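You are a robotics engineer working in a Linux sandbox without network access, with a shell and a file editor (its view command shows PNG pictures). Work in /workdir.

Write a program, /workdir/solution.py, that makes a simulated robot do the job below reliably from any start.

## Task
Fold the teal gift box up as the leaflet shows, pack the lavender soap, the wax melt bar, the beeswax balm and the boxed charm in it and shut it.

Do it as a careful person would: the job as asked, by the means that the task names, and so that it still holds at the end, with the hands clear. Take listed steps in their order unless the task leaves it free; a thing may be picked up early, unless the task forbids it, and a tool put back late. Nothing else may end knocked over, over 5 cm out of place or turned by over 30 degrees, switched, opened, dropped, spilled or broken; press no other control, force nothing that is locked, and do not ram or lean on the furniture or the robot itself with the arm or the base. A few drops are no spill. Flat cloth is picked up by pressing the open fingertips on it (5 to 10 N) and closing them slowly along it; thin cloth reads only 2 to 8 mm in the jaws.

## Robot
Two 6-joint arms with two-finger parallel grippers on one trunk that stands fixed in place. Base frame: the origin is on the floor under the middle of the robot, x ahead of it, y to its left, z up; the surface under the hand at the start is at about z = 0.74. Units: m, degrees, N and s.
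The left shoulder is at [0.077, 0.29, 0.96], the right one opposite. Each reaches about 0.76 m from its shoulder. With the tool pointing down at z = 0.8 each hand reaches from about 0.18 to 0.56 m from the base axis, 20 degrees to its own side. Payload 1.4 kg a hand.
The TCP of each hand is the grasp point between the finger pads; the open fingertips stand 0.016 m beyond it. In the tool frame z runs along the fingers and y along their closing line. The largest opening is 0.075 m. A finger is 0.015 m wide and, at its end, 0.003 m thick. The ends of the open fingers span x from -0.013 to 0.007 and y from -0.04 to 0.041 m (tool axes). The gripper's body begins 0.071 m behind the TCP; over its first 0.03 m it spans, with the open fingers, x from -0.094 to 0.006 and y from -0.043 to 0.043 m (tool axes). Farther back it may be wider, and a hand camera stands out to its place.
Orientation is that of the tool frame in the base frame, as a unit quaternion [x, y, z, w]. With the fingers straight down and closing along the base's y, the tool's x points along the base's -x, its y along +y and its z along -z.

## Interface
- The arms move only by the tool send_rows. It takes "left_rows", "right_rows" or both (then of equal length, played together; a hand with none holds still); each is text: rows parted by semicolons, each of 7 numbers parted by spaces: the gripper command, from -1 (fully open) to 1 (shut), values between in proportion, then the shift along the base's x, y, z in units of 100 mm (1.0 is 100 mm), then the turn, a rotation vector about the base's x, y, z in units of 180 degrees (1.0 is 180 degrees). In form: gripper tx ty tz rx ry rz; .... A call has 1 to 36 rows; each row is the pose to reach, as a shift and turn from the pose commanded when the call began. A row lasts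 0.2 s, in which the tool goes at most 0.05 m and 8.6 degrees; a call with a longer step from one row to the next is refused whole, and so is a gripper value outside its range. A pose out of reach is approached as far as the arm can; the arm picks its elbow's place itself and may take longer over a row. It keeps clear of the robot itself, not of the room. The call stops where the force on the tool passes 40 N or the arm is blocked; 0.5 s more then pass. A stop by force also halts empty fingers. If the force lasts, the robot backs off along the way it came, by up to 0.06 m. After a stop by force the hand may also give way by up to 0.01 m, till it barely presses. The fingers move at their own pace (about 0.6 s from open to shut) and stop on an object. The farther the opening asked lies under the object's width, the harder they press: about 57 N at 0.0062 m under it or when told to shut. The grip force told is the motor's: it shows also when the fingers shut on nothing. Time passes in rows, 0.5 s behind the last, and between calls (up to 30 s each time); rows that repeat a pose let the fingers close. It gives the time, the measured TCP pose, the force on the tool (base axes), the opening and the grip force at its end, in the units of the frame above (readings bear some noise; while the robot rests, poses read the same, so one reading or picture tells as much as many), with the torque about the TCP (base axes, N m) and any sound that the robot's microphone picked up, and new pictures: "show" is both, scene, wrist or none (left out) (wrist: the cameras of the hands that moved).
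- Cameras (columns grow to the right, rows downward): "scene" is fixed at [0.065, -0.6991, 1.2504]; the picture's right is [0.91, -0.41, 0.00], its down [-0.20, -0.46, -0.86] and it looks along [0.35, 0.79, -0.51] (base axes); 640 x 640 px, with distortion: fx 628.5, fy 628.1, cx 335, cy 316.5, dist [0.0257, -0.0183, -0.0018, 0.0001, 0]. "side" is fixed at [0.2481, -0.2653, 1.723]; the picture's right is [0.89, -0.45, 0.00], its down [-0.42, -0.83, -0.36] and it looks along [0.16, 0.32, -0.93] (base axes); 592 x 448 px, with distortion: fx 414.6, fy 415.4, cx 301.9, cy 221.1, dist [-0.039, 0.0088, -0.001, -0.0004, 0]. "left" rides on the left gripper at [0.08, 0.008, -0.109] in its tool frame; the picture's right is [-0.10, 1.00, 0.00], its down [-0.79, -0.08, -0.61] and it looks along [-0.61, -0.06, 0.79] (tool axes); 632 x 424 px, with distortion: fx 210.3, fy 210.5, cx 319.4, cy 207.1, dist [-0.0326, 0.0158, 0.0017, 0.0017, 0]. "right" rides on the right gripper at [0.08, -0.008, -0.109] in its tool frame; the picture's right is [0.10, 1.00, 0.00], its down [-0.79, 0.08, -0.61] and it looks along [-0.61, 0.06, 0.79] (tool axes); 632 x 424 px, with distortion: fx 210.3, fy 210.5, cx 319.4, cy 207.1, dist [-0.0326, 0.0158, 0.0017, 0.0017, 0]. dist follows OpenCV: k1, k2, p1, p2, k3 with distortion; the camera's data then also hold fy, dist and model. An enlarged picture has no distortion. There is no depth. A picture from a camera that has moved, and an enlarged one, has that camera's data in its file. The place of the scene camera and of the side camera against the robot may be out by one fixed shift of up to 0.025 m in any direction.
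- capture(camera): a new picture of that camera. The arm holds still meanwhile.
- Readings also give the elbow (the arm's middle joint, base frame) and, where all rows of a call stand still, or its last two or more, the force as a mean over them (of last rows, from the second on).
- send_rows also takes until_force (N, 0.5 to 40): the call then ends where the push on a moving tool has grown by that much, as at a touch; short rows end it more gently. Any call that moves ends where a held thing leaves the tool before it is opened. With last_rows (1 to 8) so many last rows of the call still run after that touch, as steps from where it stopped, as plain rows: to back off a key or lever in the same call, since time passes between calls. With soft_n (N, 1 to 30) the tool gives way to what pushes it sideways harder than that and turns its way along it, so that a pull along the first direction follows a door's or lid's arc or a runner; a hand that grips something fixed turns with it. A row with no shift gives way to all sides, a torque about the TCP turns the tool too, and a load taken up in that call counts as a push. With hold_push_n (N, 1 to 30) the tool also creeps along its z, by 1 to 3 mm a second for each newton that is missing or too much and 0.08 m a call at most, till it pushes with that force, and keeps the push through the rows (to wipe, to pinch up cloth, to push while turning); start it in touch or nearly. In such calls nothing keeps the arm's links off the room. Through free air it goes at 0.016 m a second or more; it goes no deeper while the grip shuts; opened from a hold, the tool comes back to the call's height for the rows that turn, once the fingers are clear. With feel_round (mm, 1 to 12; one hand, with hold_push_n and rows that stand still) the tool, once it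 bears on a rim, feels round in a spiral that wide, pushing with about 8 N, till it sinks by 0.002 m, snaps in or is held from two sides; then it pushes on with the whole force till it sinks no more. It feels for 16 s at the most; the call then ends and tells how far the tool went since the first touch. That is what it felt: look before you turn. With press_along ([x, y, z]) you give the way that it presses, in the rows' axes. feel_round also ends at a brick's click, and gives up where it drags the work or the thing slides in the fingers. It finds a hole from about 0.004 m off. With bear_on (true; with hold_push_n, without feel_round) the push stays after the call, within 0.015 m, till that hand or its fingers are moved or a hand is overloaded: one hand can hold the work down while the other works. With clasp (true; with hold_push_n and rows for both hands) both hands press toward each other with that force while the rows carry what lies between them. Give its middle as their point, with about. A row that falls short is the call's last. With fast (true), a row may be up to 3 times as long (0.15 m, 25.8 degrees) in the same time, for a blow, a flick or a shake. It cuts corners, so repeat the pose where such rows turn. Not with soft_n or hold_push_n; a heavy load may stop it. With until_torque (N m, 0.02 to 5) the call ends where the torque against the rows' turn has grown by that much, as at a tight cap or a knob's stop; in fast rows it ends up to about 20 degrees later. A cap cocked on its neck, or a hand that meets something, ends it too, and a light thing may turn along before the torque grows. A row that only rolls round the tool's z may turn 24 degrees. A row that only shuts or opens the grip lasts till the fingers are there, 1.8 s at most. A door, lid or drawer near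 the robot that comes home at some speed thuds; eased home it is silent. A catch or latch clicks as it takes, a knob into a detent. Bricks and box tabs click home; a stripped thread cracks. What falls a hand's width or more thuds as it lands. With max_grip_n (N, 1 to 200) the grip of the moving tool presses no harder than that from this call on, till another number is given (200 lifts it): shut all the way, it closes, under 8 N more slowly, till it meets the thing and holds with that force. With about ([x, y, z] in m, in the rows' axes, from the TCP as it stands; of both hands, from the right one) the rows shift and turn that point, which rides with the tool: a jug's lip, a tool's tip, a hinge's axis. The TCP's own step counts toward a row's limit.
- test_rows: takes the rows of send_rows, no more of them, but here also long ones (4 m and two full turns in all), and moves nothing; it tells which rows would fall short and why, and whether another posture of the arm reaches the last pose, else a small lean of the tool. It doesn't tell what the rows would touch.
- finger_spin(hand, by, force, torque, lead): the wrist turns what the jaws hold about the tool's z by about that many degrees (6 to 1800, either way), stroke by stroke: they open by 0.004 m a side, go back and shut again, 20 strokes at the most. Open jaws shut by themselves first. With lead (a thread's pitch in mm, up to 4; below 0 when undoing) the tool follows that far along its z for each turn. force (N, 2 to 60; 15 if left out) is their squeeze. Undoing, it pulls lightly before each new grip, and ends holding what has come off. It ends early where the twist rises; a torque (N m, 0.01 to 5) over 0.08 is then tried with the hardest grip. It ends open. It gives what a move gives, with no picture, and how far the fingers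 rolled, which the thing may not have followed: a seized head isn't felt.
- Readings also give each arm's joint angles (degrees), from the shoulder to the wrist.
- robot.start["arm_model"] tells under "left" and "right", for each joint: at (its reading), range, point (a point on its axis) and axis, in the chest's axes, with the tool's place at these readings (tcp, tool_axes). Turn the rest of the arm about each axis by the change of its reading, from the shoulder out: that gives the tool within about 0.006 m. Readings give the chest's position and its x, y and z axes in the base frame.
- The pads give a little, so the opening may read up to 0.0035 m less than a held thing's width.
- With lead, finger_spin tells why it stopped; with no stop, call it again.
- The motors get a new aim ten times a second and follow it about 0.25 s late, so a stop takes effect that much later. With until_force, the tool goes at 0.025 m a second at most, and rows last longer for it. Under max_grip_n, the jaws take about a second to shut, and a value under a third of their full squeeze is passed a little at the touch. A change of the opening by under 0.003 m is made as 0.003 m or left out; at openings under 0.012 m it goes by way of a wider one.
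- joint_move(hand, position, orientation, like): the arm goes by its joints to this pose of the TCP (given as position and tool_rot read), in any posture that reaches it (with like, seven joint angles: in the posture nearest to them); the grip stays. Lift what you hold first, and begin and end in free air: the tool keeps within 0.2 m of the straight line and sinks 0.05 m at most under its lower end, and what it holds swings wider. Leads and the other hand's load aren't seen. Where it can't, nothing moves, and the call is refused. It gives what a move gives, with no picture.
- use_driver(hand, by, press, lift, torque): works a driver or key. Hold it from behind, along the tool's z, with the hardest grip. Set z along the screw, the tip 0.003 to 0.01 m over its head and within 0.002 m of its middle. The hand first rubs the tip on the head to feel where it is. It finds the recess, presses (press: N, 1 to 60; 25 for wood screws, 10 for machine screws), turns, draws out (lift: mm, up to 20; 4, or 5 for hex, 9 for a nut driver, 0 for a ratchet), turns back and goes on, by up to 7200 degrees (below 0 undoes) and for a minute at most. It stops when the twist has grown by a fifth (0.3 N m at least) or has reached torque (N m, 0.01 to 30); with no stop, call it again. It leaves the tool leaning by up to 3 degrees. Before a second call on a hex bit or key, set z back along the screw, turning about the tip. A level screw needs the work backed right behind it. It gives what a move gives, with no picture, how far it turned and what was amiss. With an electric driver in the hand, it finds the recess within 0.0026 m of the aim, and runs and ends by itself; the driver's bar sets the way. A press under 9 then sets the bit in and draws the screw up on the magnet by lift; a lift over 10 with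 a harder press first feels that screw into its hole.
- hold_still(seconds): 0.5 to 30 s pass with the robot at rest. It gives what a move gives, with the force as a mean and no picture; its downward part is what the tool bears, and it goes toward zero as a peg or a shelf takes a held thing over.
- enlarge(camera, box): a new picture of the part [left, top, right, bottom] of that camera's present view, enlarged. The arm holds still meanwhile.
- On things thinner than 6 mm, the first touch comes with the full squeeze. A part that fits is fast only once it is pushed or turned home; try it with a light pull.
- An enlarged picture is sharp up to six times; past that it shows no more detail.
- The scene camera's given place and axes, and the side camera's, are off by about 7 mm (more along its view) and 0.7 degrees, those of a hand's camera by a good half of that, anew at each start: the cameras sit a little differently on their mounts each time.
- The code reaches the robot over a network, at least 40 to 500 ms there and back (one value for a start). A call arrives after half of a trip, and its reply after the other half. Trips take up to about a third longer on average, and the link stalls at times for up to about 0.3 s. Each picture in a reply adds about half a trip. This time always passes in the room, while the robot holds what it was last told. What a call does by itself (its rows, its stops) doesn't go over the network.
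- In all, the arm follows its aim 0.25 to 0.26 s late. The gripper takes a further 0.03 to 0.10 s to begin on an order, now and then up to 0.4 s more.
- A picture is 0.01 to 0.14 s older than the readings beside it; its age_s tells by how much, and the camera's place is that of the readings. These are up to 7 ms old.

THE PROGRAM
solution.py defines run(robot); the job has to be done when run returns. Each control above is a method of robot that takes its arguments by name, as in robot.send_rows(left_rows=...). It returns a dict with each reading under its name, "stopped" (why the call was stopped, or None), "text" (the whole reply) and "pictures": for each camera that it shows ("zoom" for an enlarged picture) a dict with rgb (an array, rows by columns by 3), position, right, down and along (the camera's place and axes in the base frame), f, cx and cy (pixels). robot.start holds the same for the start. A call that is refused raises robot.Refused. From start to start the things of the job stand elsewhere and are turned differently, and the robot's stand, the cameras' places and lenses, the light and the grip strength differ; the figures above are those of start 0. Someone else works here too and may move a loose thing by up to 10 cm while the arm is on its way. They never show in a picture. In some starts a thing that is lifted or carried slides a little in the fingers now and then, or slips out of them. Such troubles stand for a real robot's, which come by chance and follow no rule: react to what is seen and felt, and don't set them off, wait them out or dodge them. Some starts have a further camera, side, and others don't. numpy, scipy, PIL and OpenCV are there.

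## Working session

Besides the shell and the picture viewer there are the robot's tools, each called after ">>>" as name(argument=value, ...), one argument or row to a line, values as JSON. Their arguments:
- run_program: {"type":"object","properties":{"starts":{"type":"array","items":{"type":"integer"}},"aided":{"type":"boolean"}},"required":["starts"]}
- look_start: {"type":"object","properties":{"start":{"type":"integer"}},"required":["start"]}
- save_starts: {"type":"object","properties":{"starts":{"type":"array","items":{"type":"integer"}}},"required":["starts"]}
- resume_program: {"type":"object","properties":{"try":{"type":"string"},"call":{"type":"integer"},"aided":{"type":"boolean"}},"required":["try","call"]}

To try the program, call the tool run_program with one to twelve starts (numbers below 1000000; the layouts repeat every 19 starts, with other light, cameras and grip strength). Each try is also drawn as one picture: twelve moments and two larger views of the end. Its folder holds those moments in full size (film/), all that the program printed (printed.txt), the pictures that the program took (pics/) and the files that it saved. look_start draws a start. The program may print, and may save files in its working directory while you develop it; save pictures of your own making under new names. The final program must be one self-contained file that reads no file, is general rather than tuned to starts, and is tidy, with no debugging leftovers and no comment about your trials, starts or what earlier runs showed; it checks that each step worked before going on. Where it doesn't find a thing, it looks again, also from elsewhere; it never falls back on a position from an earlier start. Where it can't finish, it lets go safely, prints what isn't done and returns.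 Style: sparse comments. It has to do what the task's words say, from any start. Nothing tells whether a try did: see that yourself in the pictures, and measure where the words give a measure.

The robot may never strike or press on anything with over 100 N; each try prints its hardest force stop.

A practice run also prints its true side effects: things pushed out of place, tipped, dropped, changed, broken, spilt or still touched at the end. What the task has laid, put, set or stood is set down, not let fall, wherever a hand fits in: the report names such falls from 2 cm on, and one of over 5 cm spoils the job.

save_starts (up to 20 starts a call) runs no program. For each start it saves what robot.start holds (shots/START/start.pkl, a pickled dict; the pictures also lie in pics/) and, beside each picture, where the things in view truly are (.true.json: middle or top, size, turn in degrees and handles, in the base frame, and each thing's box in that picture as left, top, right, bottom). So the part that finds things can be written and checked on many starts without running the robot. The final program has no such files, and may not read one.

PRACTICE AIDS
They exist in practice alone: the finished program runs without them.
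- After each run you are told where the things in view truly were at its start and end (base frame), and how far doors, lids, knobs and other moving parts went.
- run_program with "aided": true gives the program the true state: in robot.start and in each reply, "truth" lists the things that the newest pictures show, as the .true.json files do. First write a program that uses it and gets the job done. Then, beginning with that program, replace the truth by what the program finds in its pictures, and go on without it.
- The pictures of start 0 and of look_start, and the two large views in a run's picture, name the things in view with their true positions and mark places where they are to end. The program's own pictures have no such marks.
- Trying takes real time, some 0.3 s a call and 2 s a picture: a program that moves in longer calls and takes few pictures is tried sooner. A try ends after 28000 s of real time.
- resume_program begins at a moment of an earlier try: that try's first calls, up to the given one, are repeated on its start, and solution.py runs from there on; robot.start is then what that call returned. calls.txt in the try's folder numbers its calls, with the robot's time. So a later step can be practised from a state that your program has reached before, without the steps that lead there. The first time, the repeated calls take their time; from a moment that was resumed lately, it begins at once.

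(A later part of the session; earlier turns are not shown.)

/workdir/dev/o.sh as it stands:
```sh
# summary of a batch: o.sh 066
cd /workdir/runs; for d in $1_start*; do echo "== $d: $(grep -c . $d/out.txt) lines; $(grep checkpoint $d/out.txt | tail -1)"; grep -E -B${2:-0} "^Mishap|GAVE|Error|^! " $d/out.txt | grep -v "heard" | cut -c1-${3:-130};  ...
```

>>> run_program(
  starts=[76,77,78,79,80,81,82,83,87,89],
  aided=true,
)

```text
start 76: the program ran to its end; ended at 1346 s after 597 calls; force stops 0; side effects: none; picture: runs/088_start76/film.png
truly, at the start (base frame, m): teal gift box middle [0.317, 0.004, 0.741], turned -65.0 degrees; lavender soap middle [0.261, 0.251, 0.749], turned -127.0 degrees; teal gift box inside top [0.319, 0.005, 0.743], turned -65.0 degrees; wax melt bar middle [0.441, 0.378, 0.748], turned -127.0 degrees; beeswax balm middle [0.372, -0.203, 0.749], turned 160.0 degrees; boxed charm middle [0.341, -0.312, 0.748], turned 166.0 degrees; teal gift box right side middle [0.366, -0.099, 0.741], turned to 0.0 degrees (shut 90.0, open 0.0); teal gift box right front ear middle [0.274, -0.142, 0.741], turned to -0.0 degrees (shut 90.0, open 0.0); teal gift box front wall middle [0.228, -0.038, 0.741], turned to -0.0 degrees (shut 90.0, open 0.0); teal gift box left back ear middle [0.358, 0.15, 0.741], turned to 0.0 degrees (shut 90.0, open 0.0); teal gift box wall top middle [0.204, -0.049, 0.741], turned to -0.0 degrees (shut 90.0, open 0.0); teal gift box inner wall middle [0.181, -0.06, 0.741], turned to -0.0 degrees (shut 90.0, open 0.0); teal gift box right back ear middle [0.455, -0.056, 0.741], turned to 0.0 degrees (shut 90.0, open 0.0); teal gift box left lid wing middle [0.45, 0.182, 0.741], turned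 to 0.0 degrees (shut 90.0, open 0.0); teal gift box left side middle [0.268, 0.108, 0.741], turned to 0.0 degrees (shut 90.0, open 0.0); teal gift box back wall middle [0.407, 0.047, 0.741], turned to -0.0 degrees (shut 90.0, open 0.0)
truly, at the end (base frame, m): teal gift box middle [0.381, 0.02, 0.741], turned 179.0 degrees; teal gift box inside top [0.381, 0.019, 0.743], turned 179.0 degrees; beeswax balm middle [0.42, -0.011, 0.752], turned 162.0 degrees; teal gift box wall top middle [0.382, 0.094, 0.787], turned to 80.0 degrees (shut 90.0, open 0.0); teal gift box front wall middle [0.382, 0.097, 0.764], turned to 89.5 degrees (shut 90.0, open 0.0); teal gift box inner wall middle [0.382, 0.09, 0.766], turned to 99.0 degrees (shut 90.0, open 0.0); teal gift box lid flap middle [0.382, 0.085, 0.768], turned to 86.7 degrees (shut 90.0, open 0.0); teal gift box right back ear middle [0.315, -0.052, 0.763], turned to 89.5 degrees (shut 90.0, open 0.0); teal gift box back wall middle [0.38, -0.057, 0.764], turned to 87.2 degrees (shut 90.0, open 0.0); teal gift box lid middle [0.381, 0.013, 0.786], turned to 92.9 degrees (shut 90.0, open 0.0); teal gift box right side middle [0.29, 0.022, 0.764], turned to 91.7 degrees (shut 90.0, open 0.0); teal gift box right lid wing middle [0.297, 0.017, 0.77], turned to 100.7 degrees (shut 90.0, open 0.0); teal gift box left side middle [0.472, 0.019, 0.764], turned to 90.3 degrees (shut 90.0, open 0.0)
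truly, parts that move: teal gift box right side turns from 90 (shut) to 0 (open) degrees: 0 at the start, 0 to 160.1 on the way, 91.7 at the end; teal gift box right front ear turns from 90 (shut) to 0 (open) degrees: -0 at the start, -76.6 to 141.3 on the way, 89.6 at the end; teal gift box front wall turns from 90 (shut) to 0 (open) degrees: -0 at the start, -0 to 90.6 on the way, 89.5 at the end; teal gift box left back ear turns from 90 (shut) to 0 (open) degrees: 0 at the start, -75.2 to 155.1 on the way, 89.4 at the end; teal gift box wall top turns from 90 (shut) to 0 (open) degrees: -0 at the start, -0.1 to 97.1 on the way, 80 at the end; teal gift box inner wall turns from 90 (shut) to 0 (open) degrees: -0 at the start, -0 to 101.8 on the way, 99 at the end; teal gift box right back ear turns from 90 (shut) to 0 (open) degrees: 0 at the start, -76.5 to 155.1 on the way, 89.5 at the end; teal gift box left lid wing turns from 90 (shut) to 0 (open) degrees: 0 at the start, 0 to 172 on the way, 100.6 at the end

start 77: the program ran to its end; ended at 1236 s after 580 calls; force stops 0; side effects: none; picture: runs/088_start77/film.png
truly, at the start (base frame, m): teal gift box middle [0.321, 0.095, 0.741], turned -108.0 degrees; lavender soap middle [0.514, 0.29, 0.749], turned 64.0 degrees; teal gift box inside top [0.323, 0.095, 0.743], turned -108.0 degrees; wax melt bar middle [0.379, 0.326, 0.748], turned -154.0 degrees; beeswax balm middle [0.261, -0.265, 0.749], turned -57.0 degrees; boxed charm middle [0.303, -0.178, 0.748], turned -28.0 degrees; teal gift box right side middle [0.286, -0.013, 0.741], turned to 0.0 degrees (shut 90.0, open 0.0); teal gift box right front ear middle [0.189, 0.019, 0.741], turned to -0.0 degrees (shut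 90.0, open 0.0); teal gift box right back ear middle [0.379, -0.044, 0.741], turned to 0.0 degrees (shut 90.0, open 0.0); teal gift box front wall middle [0.227, 0.126, 0.741], turned to -0.0 degrees (shut 90.0, open 0.0); teal gift box back wall middle [0.416, 0.064, 0.741], turned to -0.0 degrees (shut 90.0, open 0.0); teal gift box wall top middle [0.203, 0.135, 0.741], turned to -0.0 degrees (shut 90.0, open 0.0); teal gift box right lid wing middle [0.475, -0.065, 0.741], turned to 0.0 degrees (shut 90.0, open 0.0); teal gift box inner wall middle [0.179, 0.143, 0.741], turned to 0.0 degrees (shut 90.0, open 0.0); teal gift box lid middle [0.505, 0.034, 0.741], turned to 0.0 degrees (shut 90.0, open 0.0); teal gift box left side middle [0.357, 0.204, 0.741], turned to 0.0 degrees (shut 90.0, open 0.0)
truly, at the end (base frame, m): teal gift box middle [0.382, 0.016, 0.741], turned 180.0 degrees; teal gift box inside top [0.382, 0.014, 0.743], turned 180.0 degrees; teal gift box wall top middle [0.382, 0.089, 0.787], turned to 80.3 degrees (shut 90.0, open 0.0); teal gift box right front ear middle [0.319, 0.09, 0.764], turned to 89.6 degrees (shut 90.0, open 0.0); teal gift box front wall middle [0.382, 0.093, 0.764], turned to 89.4 degrees (shut 90.0, open 0.0); teal gift box inner wall middle [0.382, 0.086, 0.766], turned to 98.7 degrees (shut 90.0, open 0.0); teal gift box lid flap middle [0.382, 0.081, 0.768], turned to 86.6 degrees (shut 90.0, open 0.0); teal gift box right back ear middle [0.315, -0.057, 0.764], turned to 89.4 degrees (shut 90.0, open 0.0); teal gift box back wall middle [0.381, -0.062, 0.764], turned to 87.3 degrees (shut 90.0, open 0.0); teal gift box left back ear middle [0.447, -0.058, 0.764], turned to 89.4 degrees (shut 90.0, open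 0.0); teal gift box lid middle [0.382, 0.009, 0.786], turned to 93.0 degrees (shut 90.0, open 0.0); teal gift box right side middle [0.29, 0.017, 0.764], turned to 90.1 degrees (shut 90.0, open 0.0); teal gift box right lid wing middle [0.298, 0.012, 0.769], turned to 100.3 degrees (shut 90.0, open 0.0); teal gift box left lid wing middle [0.466, 0.011, 0.769], turned to 100.4 degrees (shut 90.0, open 0.0); teal gift box left side middle [0.473, 0.015, 0.764], turned to 90.1 degrees (shut 90.0, open 0.0)
truly, parts that move: teal gift box right side turns from 90 (shut) to 0 (open) degrees: 0 at the start, 0 to 159.2 on the way, 90.1 at the end; teal gift box right front ear turns from 90 (shut) to 0 (open) degrees: -0 at the start, -73.9 to 143.4 on the way, 89.6 at the end; teal gift box right back ear turns from 90 (shut) to 0 (open) degrees: 0 at the start, -73.9 to 155 on the way, 89.4 at the end; teal gift box front wall turns from 90 (shut) to 0 (open) degrees: -0 at the start, -0.1 to 90.6 on the way, 89.4 at the end; teal gift box back wall turns from 90 (shut) to 0 (open) degrees: -0 at the start, -0.9 to 90.6 on the way, 87.3 at the end; teal gift box wall top turns from 90 (shut) to 0 (open) degrees: -0 at the start, -0 to 97.5 on the way, 80.3 at the end; teal gift box right lid wing turns from 90 (shut) to 0 (open) degrees: 0 at the start, 0 to 172 on the way, 100.3 at the end; teal gift box inner wall turns from 90 (shut) to 0 (open) degrees: 0 at the start, 0 to 108.1 on the way, 98.7 at the end

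start 78: the program ran to its end; ended at 1500 s after 651 calls; force stops 1, the hardest at 40 N; side effects: none; picture: runs/088_start78/film.png
truly, at the start (base frame, m): teal gift box middle [0.392, -0.037, 0.741], turned 110.0 degrees; lavender soap middle [0.286, 0.209, 0.749], turned 164.0 degrees; teal gift box inside top [0.39, -0.038, 0.743], turned 110.0 degrees; wax melt bar middle [0.603, 0.116, 0.748], turned -96.0 degrees; beeswax balm middle [0.43, -0.444, 0.749], turned -173.0 degrees; boxed charm middle [0.622, -0.157, 0.748], turned 121.0 degrees; teal gift box left back ear middle [0.338, -0.178, 0.741], turned to 0.0 degrees (shut 90.0, open 0.0); teal gift box left side middle [0.431, -0.144, 0.741], turned to 0.0 degrees (shut 90.0, open 0.0); teal gift box right back ear middle [0.261, 0.036, 0.741], turned to 0.0 degrees (shut 90.0, open 0.0); teal gift box back wall middle [0.299, -0.071, 0.741], turned to -0.0 degrees (shut 90.0, open 0.0); teal gift box left lid wing middle [0.243, -0.202, 0.741], turned to 0.0 degrees (shut 90.0, open 0.0); teal gift box right side middle [0.353, 0.07, 0.741], turned to 0.0 degrees (shut 90.0, open 0.0); teal gift box lid middle [0.21, -0.103, 0.741], turned to -0.0 degrees (shut 90.0, open 0.0); teal gift box right lid wing middle [0.172, -0.006, 0.741], turned to 0.0 degrees (shut 90.0, open 0.0); teal gift box left front ear middle [0.527, -0.11, 0.741], turned to -0.0 degrees (shut 90.0, open 0.0); teal gift box front wall middle [0.485, -0.003, 0.741], turned to -0.0 degrees (shut 90.0, open 0.0)
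truly, at the end (base frame, m): teal gift box middle [0.381, 0.03, 0.741], turned 179.0 degrees; teal gift box inside top [0.381, 0.028, 0.743], turned 179.0 degrees; boxed charm middle [0.34, 0.057, 0.751], turned 179.0 degrees; teal gift box wall top middle [0.383, 0.103, 0.787], turned to 80.3 degrees (shut 90.0, open 0.0); teal gift box right front ear middle [0.32, 0.104, 0.764], turned to 89.6 degrees (shut 90.0, open 0.0); teal gift box front wall middle [0.383, 0.107, 0.764], turned to 89.4 degrees (shut 90.0, open 0.0); teal gift box inner wall middle [0.383, 0.1, 0.766], turned to 98.6 degrees (shut 90.0, open 0.0); teal gift box lid flap middle [0.383, 0.095, 0.768], turned to 86.8 degrees (shut 90.0, open 0.0); teal gift box left front ear middle [0.446, 0.102, 0.764], turned to 89.6 degrees (shut 90.0, open 0.0); teal gift box back wall middle [0.38, -0.048, 0.764], turned to 87.2 degrees (shut 90.0, open 0.0); teal gift box right back ear middle [0.314, -0.042, 0.764], turned to 89.4 degrees (shut 90.0, open 0.0); teal gift box left back ear middle [0.446, -0.045, 0.764], turned to 89.4 degrees (shut 90.0, open 0.0); teal gift box lid middle [0.381, 0.023, 0.786], turned to 92.8 degrees (shut 90.0, open 0.0); teal gift box right side middle [0.29, 0.031, 0.764], turned to 90.3 degrees (shut 90.0, open 0.0); teal gift box right lid wing middle [0.298, 0.027, 0.77], turned to 101.5 degrees (shut 90.0, open 0.0); teal gift box left side middle [0.473, 0.028, 0.764], turned to 90.3 degrees (shut 90.0, open 0.0)
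truly, parts that move: teal gift box left back ear turns from 90 (shut) to 0 (open) degrees: 0 at the start, -77.1 to 157.4 on the way, 89.4 at the end; teal gift box left side turns from 90 (shut) to 0 (open) degrees: 0 at the start, 0 to 160.2 on the way, 90.3 at the end; teal gift box right back ear turns from 90 (shut) to 0 (open) degrees: 0 at the start, -76 to 156.5 on the way, 89.4 at the end; teal gift box back wall turns from 90 (shut) to 0 (open) degrees: -0 at the start, -1 to 90.6 on the way, 87.2 at the end; teal gift box left lid wing turns from 90 (shut) to 0 (open) degrees: 0 at the start, 0 to 172 on the way, 101.3 at the end; teal gift box right side turns from 90 (shut) to 0 (open) degrees: 0 at the start, 0 to 159.9 on the way, 90.3 at the end; teal gift box lid turns from 90 (shut) to 0 (open) degrees: -0 at the start, -0.8 to 92.8 on the way, 92.8 at the end; teal gift box right lid wing turns from 90 (shut) to 0 (open) degrees: 0 at the start, 0 to 172 on the way, 101.5 at the end

start 79: the program ran to its end; ended at 1541 s after 639 calls; force stops 0; side effects: none; picture: runs/088_start79/film.png
truly, at the start (base frame, m): teal gift box middle [0.512, 0.178, 0.741], turned 81.0 degrees; lavender soap middle [0.413, 0.386, 0.749], turned 7.0 degrees; teal gift box inside top [0.51, 0.178, 0.743], turned 81.0 degrees; wax melt bar middle [0.531, 0.382, 0.748], turned -126.0 degrees; beeswax balm middle [0.708, 0.029, 0.749], turned 81.0 degrees; boxed charm middle [0.396, -0.087, 0.748], turned -54.0 degrees; teal gift box right lid wing middle [0.334, 0.31, 0.741], turned to 0.0 degrees (shut 90.0, open 0.0); teal gift box right back ear middle [0.432, 0.306, 0.741], turned to 0.0 degrees (shut 90.0, open 0.0); teal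 gift box lid flap middle [0.233, 0.22, 0.741], turned to -0.0 degrees (shut 90.0, open 0.0)
truly, at the end (base frame, m): teal gift box middle [0.383, 0.02, 0.741], turned 180.0 degrees; teal gift box inside top [0.383, 0.018, 0.743], turned 180.0 degrees; boxed charm middle [0.339, 0.05, 0.751], turned -1.0 degrees; teal gift box wall top middle [0.384, 0.093, 0.787], turned to 79.6 degrees (shut 90.0, open 0.0); teal gift box front wall middle [0.384, 0.097, 0.764], turned to 89.5 degrees (shut 90.0, open 0.0); teal gift box inner wall middle [0.384, 0.089, 0.766], turned to 99.3 degrees (shut 90.0, open 0.0); teal gift box lid flap middle [0.384, 0.085, 0.769], turned to 86.9 degrees (shut 90.0, open 0.0); teal gift box back wall middle [0.383, -0.058, 0.764], turned to 87.3 degrees (shut 90.0, open 0.0); teal gift box lid middle [0.383, 0.013, 0.787], turned to 92.6 degrees (shut 90.0, open 0.0); teal gift box right side middle [0.293, 0.02, 0.764], turned to 91.7 degrees (shut 90.0, open 0.0); teal gift box right lid wing middle [0.3, 0.016, 0.77], turned to 101.2 degrees (shut 90.0, open 0.0); teal gift box left side middle [0.475, 0.019, 0.764], turned to 89.1 degrees (shut 90.0, open 0.0)
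truly, parts that move: teal gift box right lid wing turns from 90 (shut) to 0 (open) degrees: 0 at the start, 0 to 172 on the way, 101.2 at the end; teal gift box right back ear turns from 90 (shut) to 0 (open) degrees: 0 at the start, -74.5 to 165.3 on the way, 89.9 at the end; teal gift box lid flap turns from 90 (shut) to 0 (open) degrees: -0 at the start, -0 to 106.9 on the way, 86.9 at the end; teal gift box left lid wing turns from 90 (shut) to 0 (open) degrees: 0 at the start, 0 to 172 on the way, 101.2 at the end; teal gift box lid turns from 90 (shut) to 0 (open) degrees: -0 at the start, -0.6 to 92.6 on the way, 92.6 at the end; teal gift box left back ear turns from 90 (shut) to 0 (open) degrees: 0 at the start, -74.7 to 152.5 on the way, 89.5 at the end; teal gift box back wall turns from 90 (shut) to 0 (open) degrees: -0 at the start, -1.1 to 90.6 on the way, 87.3 at the end; teal gift box left side turns from 90 (shut) to 0 (open) degrees: 0 at the start, 0 to 159.5 on the way, 89.1 at the end

start 80: the program ran to its end; ended at 1275 s after 630 calls; force stops 0; side effects: none; picture: runs/088_start80/film.png
truly, at the start (base frame, m): teal gift box middle [0.482, 0.142, 0.741], turned -80.0 degrees; lavender soap middle [0.374, 0.319, 0.749], turned -54.0 degrees; teal gift box inside top [0.483, 0.142, 0.743], turned -80.0 degrees; wax melt bar middle [0.449, 0.444, 0.748], turned 8.0 degrees; beeswax balm middle [0.573, -0.12, 0.749], turned -119.0 degrees; boxed charm middle [0.439, -0.072, 0.748], turned 48.0 degrees; teal gift box left front ear middle [0.362, 0.236, 0.741], turned to -0.0 degrees (shut 90.0, open 0.0); teal gift box inner wall middle [0.333, 0.116, 0.741], turned to 0.0 degrees (shut 90.0, open 0.0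); teal gift box wall top middle [0.358, 0.12, 0.741], turned to -0.0 degrees (shut 90.0, open 0.0); teal gift box front wall middle [0.384, 0.124, 0.741], turned to -0.0 degrees (shut 90.0, open 0.0); teal gift box left side middle [0.462, 0.254, 0.741], turned to 0.0 degrees (shut 90.0, open 0.0); teal gift box left back ear middle [0.559, 0.271, 0.741], turned to 0.0 degrees (shut 90.0, open 0.0); teal gift box right front ear middle [0.401, 0.012, 0.741], turned to -0.0 degrees (shut 90.0, open 0.0); teal gift box back wall middle [0.579, 0.159, 0.741], turned to -0.0 degrees (shut 90.0, open 0.0); teal gift box right side middle [0.501, 0.029, 0.741], turned to 0.0 degrees (shut 90.0, open 0.0); teal gift box left lid wing middle [0.657, 0.278, 0.741], turned to 0.0 degrees (shut 90.0, open 0.0)
truly, at the end (base frame, m): teal gift box middle [0.387, 0.017, 0.741], turned 180.0 degrees; teal gift box inside top [0.387, 0.015, 0.743], turned 180.0 degrees; beeswax balm middle [0.433, -0.011, 0.752], turned -121.0 degrees; boxed charm middle [0.347, 0.046, 0.751], turned 0.0 degrees; teal gift box wall top middle [0.387, 0.09, 0.787], turned to 80.4 degrees (shut 90.0, open 0.0); teal gift box right front ear middle [0.324, 0.09, 0.763], turned to 89.6 degrees (shut 90.0, open 0.0); teal gift box front wall middle [0.387, 0.094, 0.764], turned to 89.4 degrees (shut 90.0, open 0.0); teal gift box inner wall middle [0.387, 0.087, 0.766], turned to 98.5 degrees (shut 90.0, open 0.0); teal gift box lid flap middle [0.387, 0.082, 0.768], turned to 86.8 degrees (shut 90.0, open 0.0); teal gift box back wall middle [0.387, -0.061, 0.764], turned to 87.2 degrees (shut 90.0, open 0.0); teal gift box lid middle [0.387, 0.01, 0.787], turned to 92.7 degrees (shut 90.0, open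 0.0); teal gift box right side middle [0.296, 0.017, 0.764], turned to 91.7 degrees (shut 90.0, open 0.0); teal gift box right lid wing middle [0.303, 0.013, 0.77], turned to 100.8 degrees (shut 90.0, open 0.0); teal gift box left side middle [0.478, 0.017, 0.764], turned to 90.1 degrees (shut 90.0, open 0.0)
truly, parts that move: teal gift box left front ear turns from 90 (shut) to 0 (open) degrees: -0 at the start, -75.4 to 142.4 on the way, 89.6 at the end; teal gift box inner wall turns from 90 (shut) to 0 (open) degrees: 0 at the start, 0 to 105.1 on the way, 98.5 at the end; teal gift box wall top turns from 90 (shut) to 0 (open) degrees: -0 at the start, -0 to 97.6 on the way, 80.4 at the end; teal gift box front wall turns from 90 (shut) to 0 (open) degrees: -0 at the start, -0.1 to 90.6 on the way, 89.4 at the end; teal gift box left side turns from 90 (shut) to 0 (open) degrees: 0 at the start, 0 to 159.7 on the way, 90.1 at the end; teal gift box left back ear turns from 90 (shut) to 0 (open) degrees: 0 at the start, -75.3 to 150.8 on the way, 89.4 at the end; teal gift box right front ear turns from 90 (shut) to 0 (open) degrees: -0 at the start, -73.8 to 139.6 on the way, 89.6 at the end; teal gift box back wall turns from 90 (shut) to 0 (open) degrees: -0 at the start, -0.8 to 90.6 on the way, 87.2 at the end

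start 81: the program ran to its end; ended at 888 s after 542 calls; force stops 0; side effects: none; picture: runs/088_start81/film.png
truly, at the start (base frame, m): teal gift box middle [0.455, 0.135, 0.741], turned 160.0 degrees; lavender soap middle [0.278, 0.155, 0.749], turned 156.0 degrees; teal gift box inside top [0.454, 0.134, 0.743], turned 160.0 degrees; wax melt bar middle [0.326, 0.434, 0.748], turned -28.0 degrees; beeswax balm middle [0.262, -0.348, 0.749], turned -55.0 degrees; boxed charm middle [0.308, -0.193, 0.748], turned 180.0 degrees; teal gift box right side middle [0.347, 0.174, 0.741], turned to 0.0 degrees (shut 90.0, open 0.0); teal gift box right front ear middle [0.382, 0.27, 0.741], turned to -0.0 degrees (shut 90.0, open 0.0); teal gift box right back ear middle [0.314, 0.081, 0.741], turned to 0.0 degrees (shut 90.0, open 0.0); teal gift box front wall middle [0.489, 0.229, 0.741], turned to -0.0 degrees (shut 90.0, open 0.0); teal gift box back wall middle [0.421, 0.042, 0.741], turned to -0.0 degrees (shut 90.0, open 0.0); teal gift box wall top middle [0.497, 0.253, 0.741], turned to -0.0 degrees (shut 90.0, open 0.0); teal gift box right lid wing middle [0.29, -0.014, 0.741], turned to 0.0 degrees (shut 90.0, open 0.0); teal gift box inner wall middle [0.506, 0.277, 0.741], turned to 0.0 degrees (shut 90.0, open 0.0); teal gift box lid flap middle [0.358, -0.131, 0.741], turned to 0.0 degrees (shut 90.0, open 0.0); teal gift box lid middle [0.389, -0.046, 0.741], turned to 0.0 degrees (shut 90.0, open 0.0)
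truly, at the end (base frame, m): teal gift box middle [0.455, 0.135, 0.741], turned 160.0 degrees; lavender soap middle [0.525, -0.423, 0.749], turned -1.0 degrees; teal gift box inside top [0.454, 0.134, 0.743], turned 160.0 degrees; wax melt bar middle [0.326, 0.434, 0.748], turned -28.0 degrees; beeswax balm middle [0.262, -0.348, 0.749], turned -55.0 degrees; boxed charm middle [0.26, -0.221, 0.758], turned 139.0 degrees; teal gift box right front ear middle [0.382, 0.27, 0.741], turned to -0.0 degrees (shut 90.0, open 0.0); teal gift box right side middle [0.347, 0.174, 0.741], turned to 0.0 degrees (shut 90.0, open 0.0); teal gift box lid flap middle [0.358, -0.131, 0.741], turned to 0.0 degrees (shut 90.0, open 0.0); teal gift box front wall middle [0.489, 0.229, 0.741], turned to -0.0 degrees (shut 90.0, open 0.0); teal gift box wall top middle [0.497, 0.253, 0.741], turned to -0.0 degrees (shut 90.0, open 0.0); teal gift box inner wall middle [0.506, 0.277, 0.741], turned to 0.0 degrees (shut 90.0, open 0.0); teal gift box right back ear middle [0.314, 0.081, 0.741], turned to 0.0 degrees (shut 90.0, open 0.0); teal gift box lid middle [0.389, -0.046, 0.741], turned to 0.0 degrees (shut 90.0, open 0.0); teal gift box back wall middle [0.421, 0.042, 0.741], turned to -0.0 degrees (shut 90.0, open 0.0); teal gift box left lid wing middle [0.486, -0.084, 0.741], turned to 0.0 degrees (shut 90.0, open 0.0)
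truly, parts that move: teal gift box right side turns from 90 (shut) to 0 (open) degrees: 0 at the start, 0 to 0 on the way, 0 at the end; teal gift box right front ear turns from 90 (shut) to 0 (open) degrees: -0 at the start, -0 to -0 on the way, -0 at the end; teal gift box right back ear turns from 90 (shut) to 0 (open) degrees: 0 at the start, 0 to 0 on the way, 0 at the end; teal gift box front wall turns from 90 (shut) to 0 (open) degrees: -0 at the start, -0 to -0 on the way, -0 at the end; teal gift box back wall turns from 90 (shut) to 0 (open) degrees: -0 at the start, -0 to -0 on the way, -0 at the end; teal gift box wall top turns from 90 (shut) to 0 (open) degrees: -0 at the start, -0 to -0 on the way, -0 at the end; teal gift box right lid wing turns from 90 (shut) to 0 (open) degrees: 0 at the start, 0 to 0 on the way, 0 at the end; teal gift box inner wall turns from 90 (shut) to 0 (open) degrees: 0 at the start, 0 to 0 on the way, 0 at the end

start 82: the program ran to its end; ended at 1362 s after 655 calls; force stops 0; side effects: none; picture: runs/088_start82/film.png
truly, at the start (base frame, m): teal gift box middle [0.386, -0.015, 0.741], turned -100.0 degrees; lavender soap middle [0.34, 0.211, 0.749], turned -44.0 degrees; teal gift box inside top [0.388, -0.015, 0.743], turned -100.0 degrees; wax melt bar middle [0.445, 0.23, 0.748], turned -3.0 degrees; beeswax balm middle [0.358, -0.214, 0.749], turned -13.0 degrees; boxed charm middle [0.567, -0.224, 0.748], turned -34.0 degrees; teal gift box left front ear middle [0.305, 0.115, 0.741], turned to -0.0 degrees (shut 90.0, open 0.0); teal gift box right side middle [0.367, -0.127, 0.741], turned to 0.0 degrees (shut 90.0, open 0.0); teal gift box right front ear middle [0.267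, -0.11, 0.741], turned to -0.0 degrees (shut 90.0, open 0.0); teal gift box left side middle [0.406, 0.098, 0.741], turned to 0.0 degrees (shut 90.0, open 0.0); teal gift box right back ear middle [0.464, -0.144, 0.741], turned to 0.0 degrees (shut 90.0, open 0.0); teal gift box front wall middle [0.288, 0.002, 0.741], turned to -0.0 degrees (shut 90.0, open 0.0); teal gift box wall top middle [0.263, 0.006, 0.741], turned to -0.0 degrees (shut 90.0, open 0.0); teal gift box inner wall middle [0.238, 0.011, 0.741], turned to -0.0 degrees (shut 90.0, open 0.0); teal gift box back wall middle [0.484, -0.032, 0.741], turned to -0.0 degrees (shut 90.0, open 0.0); teal gift box left back ear middle [0.503, 0.081, 0.741], turned to 0.0 degrees (shut 90.0, open 0.0)
truly, at the end (base frame, m): teal gift box middle [0.386, 0.04, 0.741], turned -179.0 degrees; teal gift box inside top [0.386, 0.038, 0.743], turned -179.0 degrees; beeswax balm middle [0.424, 0.007, 0.752], turned -12.0 degrees; boxed charm middle [0.336, 0.06, 0.751], turned 1.0 degrees; teal gift box wall top middle [0.385, 0.113, 0.787], turned to 80.1 degrees (shut 90.0, open 0.0); teal gift box right front ear middle [0.322, 0.112, 0.764], turned to 89.6 degrees (shut 90.0, open 0.0); teal gift box front wall middle [0.385, 0.117, 0.764], turned to 89.4 degrees (shut 90.0, open 0.0); teal gift box inner wall middle [0.385, 0.109, 0.766], turned to 98.9 degrees (shut 90.0, open 0.0); teal gift box lid flap middle [0.385, 0.105, 0.767], turned to 86.4 degrees (shut 90.0, open 0.0); teal gift box lid middle [0.386, 0.033, 0.786], turned to 93.2 degrees (shut 90.0, open 0.0); teal gift box right side middle [0.295, 0.038, 0.764], turned to 90.1 degrees (shut 90.0, open 0.0); teal gift box right lid wing middle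 [0.302, 0.034, 0.769], turned to 99.9 degrees (shut 90.0, open 0.0); teal gift box right back ear middle [0.321, -0.035, 0.764], turned to 89.4 degrees (shut 90.0, open 0.0); teal gift box back wall middle [0.387, -0.038, 0.764], turned to 87.3 degrees (shut 90.0, open 0.0); teal gift box left side middle [0.477, 0.041, 0.764], turned to 90.1 degrees (shut 90.0, open 0.0); teal gift box left back ear middle [0.453, -0.033, 0.764], turned to 89.4 degrees (shut 90.0, open 0.0)
truly, parts that move: teal gift box left front ear turns from 90 (shut) to 0 (open) degrees: -0 at the start, -76.4 to 142.8 on the way, 89.6 at the end; teal gift box right side turns from 90 (shut) to 0 (open) degrees: 0 at the start, 0 to 159.9 on the way, 90.1 at the end; teal gift box right front ear turns from 90 (shut) to 0 (open) degrees: -0 at the start, -75.9 to 135 on the way, 89.6 at the end; teal gift box left side turns from 90 (shut) to 0 (open) degrees: 0 at the start, 0 to 160 on the way, 90.1 at the end; teal gift box right back ear turns from 90 (shut) to 0 (open) degrees: 0 at the start, -75.8 to 158.1 on the way, 89.4 at the end; teal gift box front wall turns from 90 (shut) to 0 (open) degrees: -0 at the start, -0 to 90.6 on the way, 89.4 at the end; teal gift box wall top turns from 90 (shut) to 0 (open) degrees: -0 at the start, -0 to 97.3 on the way, 80.1 at the end; teal gift box inner wall turns from 90 (shut) to 0 (open) degrees: -0 at the start, -0 to 110.3 on the way, 98.9 at the end

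start 83: the program ran to its end; ended at 1380 s after 690 calls; force stops 0; side effects: none; picture: runs/088_start83/film.png
truly, at the start (base frame, m): teal gift box middle [0.457, 0.132, 0.741], turned -113.0 degrees; lavender soap middle [0.707, 0.303, 0.749], turned 79.0 degrees; teal gift box inside top [0.459, 0.132, 0.743], turned -113.0 degrees; wax melt bar middle [0.43, 0.363, 0.748], turned 57.0 degrees; beeswax balm middle [0.419, -0.232, 0.749], turned 100.0 degrees; boxed charm middle [0.402, -0.069, 0.748], turned -81.0 degrees; teal gift box inner wall middle [0.318, 0.191, 0.741], turned to 0.0 degrees (shut 90.0, open 0.0); teal gift box wall top middle [0.342, 0.181, 0.741], turned to -0.0 degrees (shut 90.0, open 0.0); teal gift box left front ear middle [0.408, 0.277, 0.741], turned to -0.0 degrees (shut 90.0, open 0.0); teal gift box front wall middle [0.366, 0.171, 0.741], turned to -0.0 degrees (shut 90.0, open 0.0); teal gift box right front ear middle [0.319, 0.067, 0.741], turned to -0.0 degrees (shut 90.0, open 0.0); teal gift box left side middle [0.502, 0.238, 0.741], turned to 0.0 degrees (shut 90.0, open 0.0); teal gift box right side middle [0.413, 0.027, 0.741], turned to 0.0 degrees (shut 90.0, open 0.0); teal gift box left back ear middle [0.592, 0.199, 0.741], turned to 0.0 degrees (shut 90.0, open 0.0); teal gift box back wall middle [0.549, 0.094, 0.741], turned to -0.0 degrees (shut 90.0, open 0.0); teal gift box right back ear middle [0.504, -0.011, 0.741], turned to 0.0 degrees (shut 90.0, open 0.0)
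truly, at the end (base frame, m): teal gift box middle [0.384, 0.021, 0.741], turned -180.0 degrees; teal gift box inside top [0.384, 0.019, 0.743], turned -180.0 degrees; beeswax balm middle [0.415, -0.009, 0.752], turned 120.0 degrees; boxed charm middle [0.34, 0.052, 0.751], turned 0.0 degrees; teal gift box wall top middle [0.384, 0.094, 0.787], turned to 81.9 degrees (shut 90.0, open 0.0); teal gift box right front ear middle [0.321, 0.094, 0.764], turned to 89.6 degrees (shut 90.0, open 0.0); teal gift box front wall middle [0.384, 0.097, 0.764], turned to 89.4 degrees (shut 90.0, open 0.0); teal gift box inner wall middle [0.384, 0.09, 0.765], turned to 97.1 degrees (shut 90.0, open 0.0); teal gift box lid flap middle [0.384, 0.086, 0.768], turned to 86.7 degrees (shut 90.0, open 0.0); teal gift box right back ear middle [0.318, -0.053, 0.764], turned to 89.4 degrees (shut 90.0, open 0.0); teal gift box back wall middle [0.384, -0.057, 0.764], turned to 87.2 degrees (shut 90.0, open 0.0); teal gift box lid middle [0.384, 0.014, 0.786], turned to 92.8 degrees (shut 90.0, open 0.0); teal gift box right side middle [0.293, 0.021, 0.764], turned to 90.2 degrees (shut 90.0, open 0.0); teal gift box right lid wing middle [0.3, 0.016, 0.77], turned to 100.5 degrees (shut 90.0, open 0.0); teal gift box left side middle [0.476, 0.021, 0.764], turned to 90.2 degrees (shut 90.0, open 0.0)
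truly, parts that move: teal gift box inner wall turns from 90 (shut) to 0 (open) degrees: 0 at the start, 0 to 106.5 on the way, 97.1 at the end; teal gift box wall top turns from 90 (shut) to 0 (open) degrees: -0 at the start, -0 to 97 on the way, 81.9 at the end; teal gift box left front ear turns from 90 (shut) to 0 (open) degrees: -0 at the start, -73.5 to 137.8 on the way, 89.6 at the end; teal gift box front wall turns from 90 (shut) to 0 (open) degrees: -0 at the start, -0.4 to 90.6 on the way, 89.4 at the end; teal gift box right front ear turns from 90 (shut) to 0 (open) degrees: -0 at the start, -73.2 to 137.4 on the way, 89.6 at the end; teal gift box left side turns from 90 (shut) to 0 (open) degrees: 0 at the start, 0 to 159.1 on the way, 90.2 at the end; teal gift box right side turns from 90 (shut) to 0 (open) degrees: 0 at the start, 0 to 159 on the way, 90.2 at the end; teal gift box left back ear turns from 90 (shut) to 0 (open) degrees: 0 at the start, -73.4 to 153.1 on the way, 89.4 at the end

start 87: the program ran to its end; ended at 1319 s after 677 calls; force stops 0; side effects: none; picture: runs/088_start87/film.png
truly, at the start (base frame, m): teal gift box middle [0.321, -0.014, 0.741], turned -98.0 degrees; lavender soap middle [0.537, 0.291, 0.749], turned 97.0 degrees; teal gift box inside top [0.323, -0.014, 0.743], turned -98.0 degrees; wax melt bar middle [0.45, 0.259, 0.748], turned 10.0 degrees; beeswax balm middle [0.235, -0.243, 0.749], turned 24.0 degrees; boxed charm middle [0.4, -0.397, 0.748], turned -47.0 degrees; teal gift box right side middle [0.305, -0.127, 0.741], turned to 0.0 degrees (shut 90.0, open 0.0); teal gift box left side middle [0.337, 0.099, 0.741], turned to 0.0 degrees (shut 90.0, open 0.0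); teal gift box left front ear middle [0.236, 0.113, 0.741], turned to -0.0 degrees (shut 90.0, open 0.0); teal gift box right back ear middle [0.403, -0.141, 0.741], turned to 0.0 degrees (shut 90.0, open 0.0); teal gift box right front ear middle [0.204, -0.113, 0.741], turned to -0.0 degrees (shut 90.0, open 0.0); teal gift box left back ear middle [0.435, 0.085, 0.741], turned to 0.0 degrees (shut 90.0, open 0.0); teal gift box front wall middle [0.223, 0.0, 0.741], turned to -0.0 degrees (shut 90.0, open 0.0); teal gift box back wall middle [0.419, -0.028, 0.741], turned to -0.0 degrees (shut 90.0, open 0.0); teal gift box wall top middle [0.197, 0.004, 0.741], turned to -0.0 degrees (shut 90.0, open 0.0); teal gift box inner wall middle [0.172, 0.007, 0.741], turned to -0.0 degrees (shut 90.0, open 0.0)
truly, at the end (base frame, m): teal gift box middle [0.381, 0.027, 0.741], turned 179.0 degrees; teal gift box wall top middle [0.382, 0.101, 0.787], turned to 80.3 degrees (shut 90.0, open 0.0); teal gift box right front ear middle [0.319, 0.101, 0.764], turned to 89.6 degrees (shut 90.0, open 0.0); teal gift box front wall middle [0.382, 0.104, 0.764], turned to 89.4 degrees (shut 90.0, open 0.0); teal gift box inner wall middle [0.382, 0.097, 0.766], turned to 98.7 degrees (shut 90.0, open 0.0); teal gift box lid flap middle [0.382, 0.092, 0.768], turned to 86.6 degrees (shut 90.0, open 0.0); teal gift box back wall middle [0.381, -0.051, 0.764], turned to 87.2 degrees (shut 90.0, open 0.0); teal gift box right back ear middle [0.315, -0.046, 0.764], turned to 89.4 degrees (shut 90.0, open 0.0); teal gift box lid middle [0.381, 0.02, 0.786], turned to 92.9 degrees (shut 90.0, open 0.0); teal gift box right side middle [0.29, 0.028, 0.764], turned to 90.2 degrees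 (shut 90.0, open 0.0); teal gift box right lid wing middle [0.297, 0.024, 0.769], turned to 100.1 degrees (shut 90.0, open 0.0); teal gift box left lid wing middle [0.466, 0.022, 0.769], turned to 99.6 degrees (shut 90.0, open 0.0); teal gift box left side middle [0.473, 0.026, 0.764], turned to 90.2 degrees (shut 90.0, open 0.0)
truly, parts that move: teal gift box right side turns from 90 (shut) to 0 (open) degrees: 0 at the start, 0 to 159.2 on the way, 90.2 at the end; teal gift box left side turns from 90 (shut) to 0 (open) degrees: 0 at the start, 0 to 159.8 on the way, 90.2 at the end; teal gift box left front ear turns from 90 (shut) to 0 (open) degrees: -0 at the start, -75.6 to 139.7 on the way, 89.6 at the end; teal gift box right back ear turns from 90 (shut) to 0 (open) degrees: 0 at the start, -73.8 to 157.5 on the way, 89.4 at the end; teal gift box right front ear turns from 90 (shut) to 0 (open) degrees: -0 at the start, -73.9 to 140.8 on the way, 89.6 at the end; teal gift box left back ear turns from 90 (shut) to 0 (open) degrees: 0 at the start, -75.5 to 152.1 on the way, 89.4 at the end; teal gift box front wall turns from 90 (shut) to 0 (open) degrees: -0 at the start, -0 to 90.7 on the way, 89.4 at the end; teal gift box back wall turns from 90 (shut) to 0 (open) degrees: -0 at the start, -0.8 to 90.6 on the way, 87.2 at the end

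start 89: the program ran to its end; ended at 1412 s after 675 calls; force stops 0; side effects: none; picture: runs/088_start89/film.png
truly, at the start (base frame, m): teal gift box middle [0.313, -0.028, 0.741], turned -66.0 degrees; lavender soap middle [0.403, 0.256, 0.749], turned -150.0 degrees; teal gift box inside top [0.315, -0.027, 0.743], turned -66.0 degrees; wax melt bar middle [0.209, 0.185, 0.748], turned -75.0 degrees; beeswax balm middle [0.231, -0.285, 0.749], turned 94.0 degrees; boxed charm middle [0.389, -0.203, 0.748], turned 86.0 degrees; teal gift box right side middle [0.36, -0.132, 0.741], turned to 0.0 degrees (shut 90.0, open 0.0); teal gift box left back ear middle [0.356, 0.117, 0.741], turned to 0.0 degrees (shut 90.0, open 0.0); teal gift box right front ear middle [0.268, -0.174, 0.741], turned to -0.0 degrees (shut 90.0, open 0.0); teal gift box left lid wing middle [0.448, 0.148, 0.741], turned to 0.0 degrees (shut 90.0, open 0.0); teal gift box left side middle [0.266, 0.076, 0.741], turned to 0.0 degrees (shut 90.0, open 0.0); teal gift box right back ear middle [0.45, -0.091, 0.741], turned to 0.0 degrees (shut 90.0, open 0.0); teal gift box back wall middle [0.403, 0.013, 0.741], turned to -0.0 degrees (shut 90.0, open 0.0); teal gift box front wall middle [0.223, -0.069, 0.741], turned to -0.0 degrees (shut 90.0, open 0.0); teal gift box lid middle [0.489, 0.052, 0.741], turned to 0.0 degrees (shut 90.0, open 0.0); teal gift box wall top middle [0.199, -0.08, 0.741], turned to -0.0 degrees (shut 90.0, open 0.0)
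truly, at the end (base frame, m): teal gift box middle [0.385, 0.024, 0.741], turned 179.0 degrees; teal gift box inside top [0.385, 0.022, 0.743], turned 179.0 degrees; boxed charm middle [0.341, 0.052, 0.751], turned -1.0 degrees; teal gift box wall top middle [0.386, 0.097, 0.787], turned to 80.3 degrees (shut 90.0, open 0.0); teal gift box front wall middle [0.386, 0.101, 0.764], turned to 89.4 degrees (shut 90.0, open 0.0); teal gift box inner wall middle [0.386, 0.094, 0.766], turned to 98.6 degrees (shut 90.0, open 0.0); teal gift box lid flap middle [0.386, 0.089, 0.769], turned to 87.4 degrees (shut 90.0, open 0.0); teal gift box back wall middle [0.384, -0.054, 0.764], turned to 87.6 degrees (shut 90.0, open 0.0); teal gift box right back ear middle [0.318, -0.047, 0.764], turned to 93.5 degrees (shut 90.0, open 0.0); teal gift box lid middle [0.385, 0.017, 0.787], turned to 92.2 degrees (shut 90.0, open 0.0); teal gift box right lid wing middle [0.301, 0.021, 0.77], turned to 101.4 degrees (shut 90.0, open 0.0); teal gift box right side middle [0.294, 0.025, 0.764], turned to 90.2 degrees (shut 90.0, open 0.0); teal gift box left side middle [0.477, 0.023, 0.764], turned to 90.2 degrees (shut 90.0, open 0.0)
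truly, parts that move: teal gift box right side turns from 90 (shut) to 0 (open) degrees: 0 at the start, 0 to 159.8 on the way, 90.2 at the end; teal gift box left back ear turns from 90 (shut) to 0 (open) degrees: 0 at the start, -73.8 to 170.4 on the way, 93.5 at the end; teal gift box right front ear turns from 90 (shut) to 0 (open) degrees: -0 at the start, -75.8 to 142.2 on the way, 89.6 at the end; teal gift box left lid wing turns from 90 (shut) to 0 (open) degrees: 0 at the start, 0 to 172 on the way, 100.3 at the end; teal gift box left side turns from 90 (shut) to 0 (open) degrees: 0 at the start, 0 to 159.2 on the way, 90.2 at the end; teal gift box right back ear turns from 90 (shut) to 0 (open) degrees: 0 at the start, -75.8 to 160.9 on the way, 93.5 at the end; teal gift box back wall turns from 90 (shut) to 0 (open) degrees: -0 at the start, -1.8 to 90.8 on the way, 87.6 at the end; teal gift box front wall turns from 90 (shut) to 0 (open) degrees: -0 at the start, -0 to 90.6 on the way, 89.4 at the end
```

```bash
cd /workdir; sh dev/o.sh 088 0 120 | cut -c1-150; grep -v " look " runs/088_start81/out.txt | sed -n 1,70p | cut -c1-150
```

```text
== 088_start76: 202 lines; checkpoint shut_lid call 595 t 1312.2
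! 394 stopped in row 4 (left hand): the held thing left the tool; the commanded pose is now the  
--
597 end [0.381, 0.02, 0.741] 179.0 0 fwl=89 wtp=80 iwl=99 bwl=87 ld=92 lfp=86 lse=90 rse=91 rber=89 rlwg=100
== 088_start77: 199 lines; checkpoint shut_lid call 578 t 1203.3
! 378 stopped in row 3 (left hand): the held thing left the tool; the commanded pose is now the  
--
580 end [0.382, 0.016, 0.741] 180.0 0 fwl=89 wtp=80 iwl=98 bwl=87 ld=93 lfp=86 lse=90 lber=89 llwg=100 rse=90 rfer=89 rber=89 rlwg=100
== 088_start78: 230 lines; checkpoint shut_lid call 649 t 1467.5
! 434 stopped in row 2 (right hand): the force on the tool passed its limit at 40 N (the reading 
Mishap: stopped in row 2 (right hand): the force on the tool passed its limit at 40 N (the readings are from after the s
651 end [0.381, 0.03, 0.741] 179.0 0 fwl=89 wtp=80 iwl=98 bwl=87 ld=92 lfp=86 lse=90 lfer=89 lber=89 rse=90 rfer=89 rber=89 rlwg=101
== 088_start79: 213 lines; checkpoint shut_lid call 637 t 1508.2
639 end [0.383, 0.02, 0.741] 180.0 0 fwl=89 wtp=79 iwl=99 bwl=87 ld=92 lfp=86 lse=89 rse=91 rlwg=101
== 088_start80: 219 lines; checkpoint shut_lid call 628 t 1241.5
--
Mishap: the fingers have missed an item
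630 end [0.387, 0.017, 0.741] 180.0 0 fwl=89 wtp=80 iwl=98 bwl=87 ld=92 lfp=86 lse=90 rse=91 rfer=89 rber=89 rlwg=100
== 088_start81: 171 lines; checkpoint survey call 34 t 55.5
Mishap: the boxed charm is not seen
--
Mishap: the boxed charm is not seen
--
Mishap: the boxed charm is not seen
--
Mishap: the boxed charm is not seen
--
Mishap: the boxed charm is not seen
--
Mishap: the boxed charm is not seen
--
Mishap: the boxed charm is not seen
--
Mishap: the boxed charm is not seen
--
GAVE UP clear_table
542 end [0.455, 0.135, 0.741] 160.0 0 
== 088_start82: 225 lines; checkpoint shut_lid call 653 t 1328.7
! 401 stopped in row 1 (left hand): the held thing left the tool; the commanded pose is now the  
--
--
Mishap: the lid does not go down
655 end [0.386, 0.04, 0.741] -179.0 0 fwl=89 wtp=80 iwl=98 bwl=87 ld=93 lfp=86 lse=90 lber=89 rse=90 rfer=89 rber=89 rlwg=99
== 088_start83: 244 lines; checkpoint shut_lid call 688 t 1347.6
Mishap: the right lid wing has not stayed folded
--
--
Mishap: the fingers have missed an item
690 end [0.384, 0.021, 0.741] -180.0 0 fwl=89 wtp=81 iwl=97 bwl=87 ld=92 lfp=86 lse=90 rse=90 rfer=89 rber=89 rlwg=100
== 088_start87: 240 lines; checkpoint shut_lid call 675 t 1285.6
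--
Mishap: the fingers have missed an item
--
Mishap: the lid does not go down
677 end [0.381, 0.027, 0.741] 179.0 0 fwl=89 wtp=80 iwl=98 bwl=87 ld=92 lfp=86 lse=90 llwg=99 rse=90 rfer=89 rber=89 rlwg=100
== 088_start89: 241 lines; checkpoint shut_lid call 673 t 1378.4
! 93 stopped in row 1 (right hand): the held thing left the tool; the commanded pose is now the 
Mishap: stopped in row 1 (right hand): the held thing left the tool; the commanded pose is now the measured one
--
675 end [0.385, 0.024, 0.741] 179.0 0 fwl=89 wtp=80 iwl=98 bwl=87 ld=92 lfp=87 lse=90 rse=90 rber=93 rlwg=101
25 surveyed left 4 [  0.53   1.37 -10.42] [-16.63  14.4   -0.76]
34 surveyed right 4 [-4.11  3.19  3.69] [7.44 3.92 3.99]
checkpoint survey call 34 t 55.5
36   sight lavender soap 0.91 [-6. 10.  0.]
36   sight wax melt bar 0.75 [-3. 10. -1.]
36   sight boxed charm 0.8 [-5.  9.  0.]
36   sight beeswax balm 0.47 [ -1. 517.  55.]
38   sight beeswax balm 0.8 [-0.  3. 55.]
38 shift lavender soap right Carry 0.41 [ 0.53 -0.42  0.74]
42   sight lavender soap 0.93 [-7. 10.  0.]
47   gripped 0.0437
50   held 0.81 -4
57   sight lavender soap 0.93 [4. 3. 1.]
57 shift boxed charm right Carry 0.86 [ 0.38 -0.47  0.74]
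59   sight boxed charm 0.85 [ 1.  4. -0.]
59 shift boxed charm right Draw 0.81 [ 0.32 -0.25  0.74]
81   sight boxed charm 0.54 [ 285. -202.  -49.]
Mishap: the boxed charm is not seen
106 mishap [0.455, 0.135, 0.741] 160.0 0 
130 studied 6 
132   sight lavender soap 0.82 [-7. 19.  2.]
132   sight wax melt bar 0.75 [-3. 11. -1.]
132   sight beeswax balm 0.57 [240. -54.  55.]
134   sight beeswax balm 0.81 [-1.  2. 55.]
142   sight boxed charm 0.55 [ 284. -203.  -49.]
Mishap: the boxed charm is not seen
167 mishap [0.455, 0.135, 0.741] 160.0 0 
191 studied 6 
193   sight lavender soap 0.81 [-7. 18.  2.]
193   sight wax melt bar 0.75 [-2. 10. -1.]
193   sight beeswax balm 0.56 [240. -55.  55.]
195   sight beeswax balm 0.81 [-2.  2. 55.]
203   sight boxed charm 0.56 [ 283. -203.  -48.]
Mishap: the boxed charm is not seen
228 mishap [0.455, 0.135, 0.741] 160.0 0 
252 studied 6 
254   sight lavender soap 0.82 [-7. 19.  2.]
254   sight wax melt bar 0.75 [-3. 11. -1.]
254   sight beeswax balm 0.57 [240. -54.  55.]
256   sight beeswax balm 0.8 [-1.  1. 55.]
264   sight boxed charm 0.54 [ 283. -202.  -46.]
Mishap: the boxed charm is not seen
289 mishap [0.455, 0.135, 0.741] 160.0 0 
313 studied 6 
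315   sight lavender soap 0.83 [-7. 20.  2.]
315   sight wax melt bar 0.75 [-3. 11. -1.]
315   sight beeswax balm 0.57 [240. -54.  55.]
317   sight beeswax balm 0.81 [-2.  1. 55.]
325   sight boxed charm 0.54 [ 284. -202.  -48.]
Mishap: the boxed charm is not seen
350 mishap [0.455, 0.135, 0.741] 160.0 0 
374 studied 6 
376   sight lavender soap 0.82 [-8. 20.  2.]
376   sight wax melt bar 0.75 [-3. 11.  0.]
376   sight beeswax balm 0.58 [240. -53.  55.]
378   sight beeswax balm 0.81 [-2.  1. 55.]
386   sight boxed charm 0.55 [ 283. -203.  -49.]
Mishap: the boxed charm is not seen
411 mishap [0.455, 0.135, 0.741] 160.0 0 
435 studied 6 
437   sight lavender soap 0.82 [-7. 21.  2.]
437   sight wax melt bar 0.75 [-3. 11.  0.]
437   sight beeswax balm 0.58 [241. -52.  55.]
439   sight beeswax balm 0.81 [-2.  1. 55.]
447   sight boxed charm 0.54 [ 284. -203.  -49.]
Mishap: the boxed charm is not seen
472 mishap [0.455, 0.135, 0.741] 160.0 0 
496 studied 6 
498   sight lavender soap 0.82 [-7. 21.  2.]
498   sight wax melt bar 0.75 [-3. 11.  0.]
```

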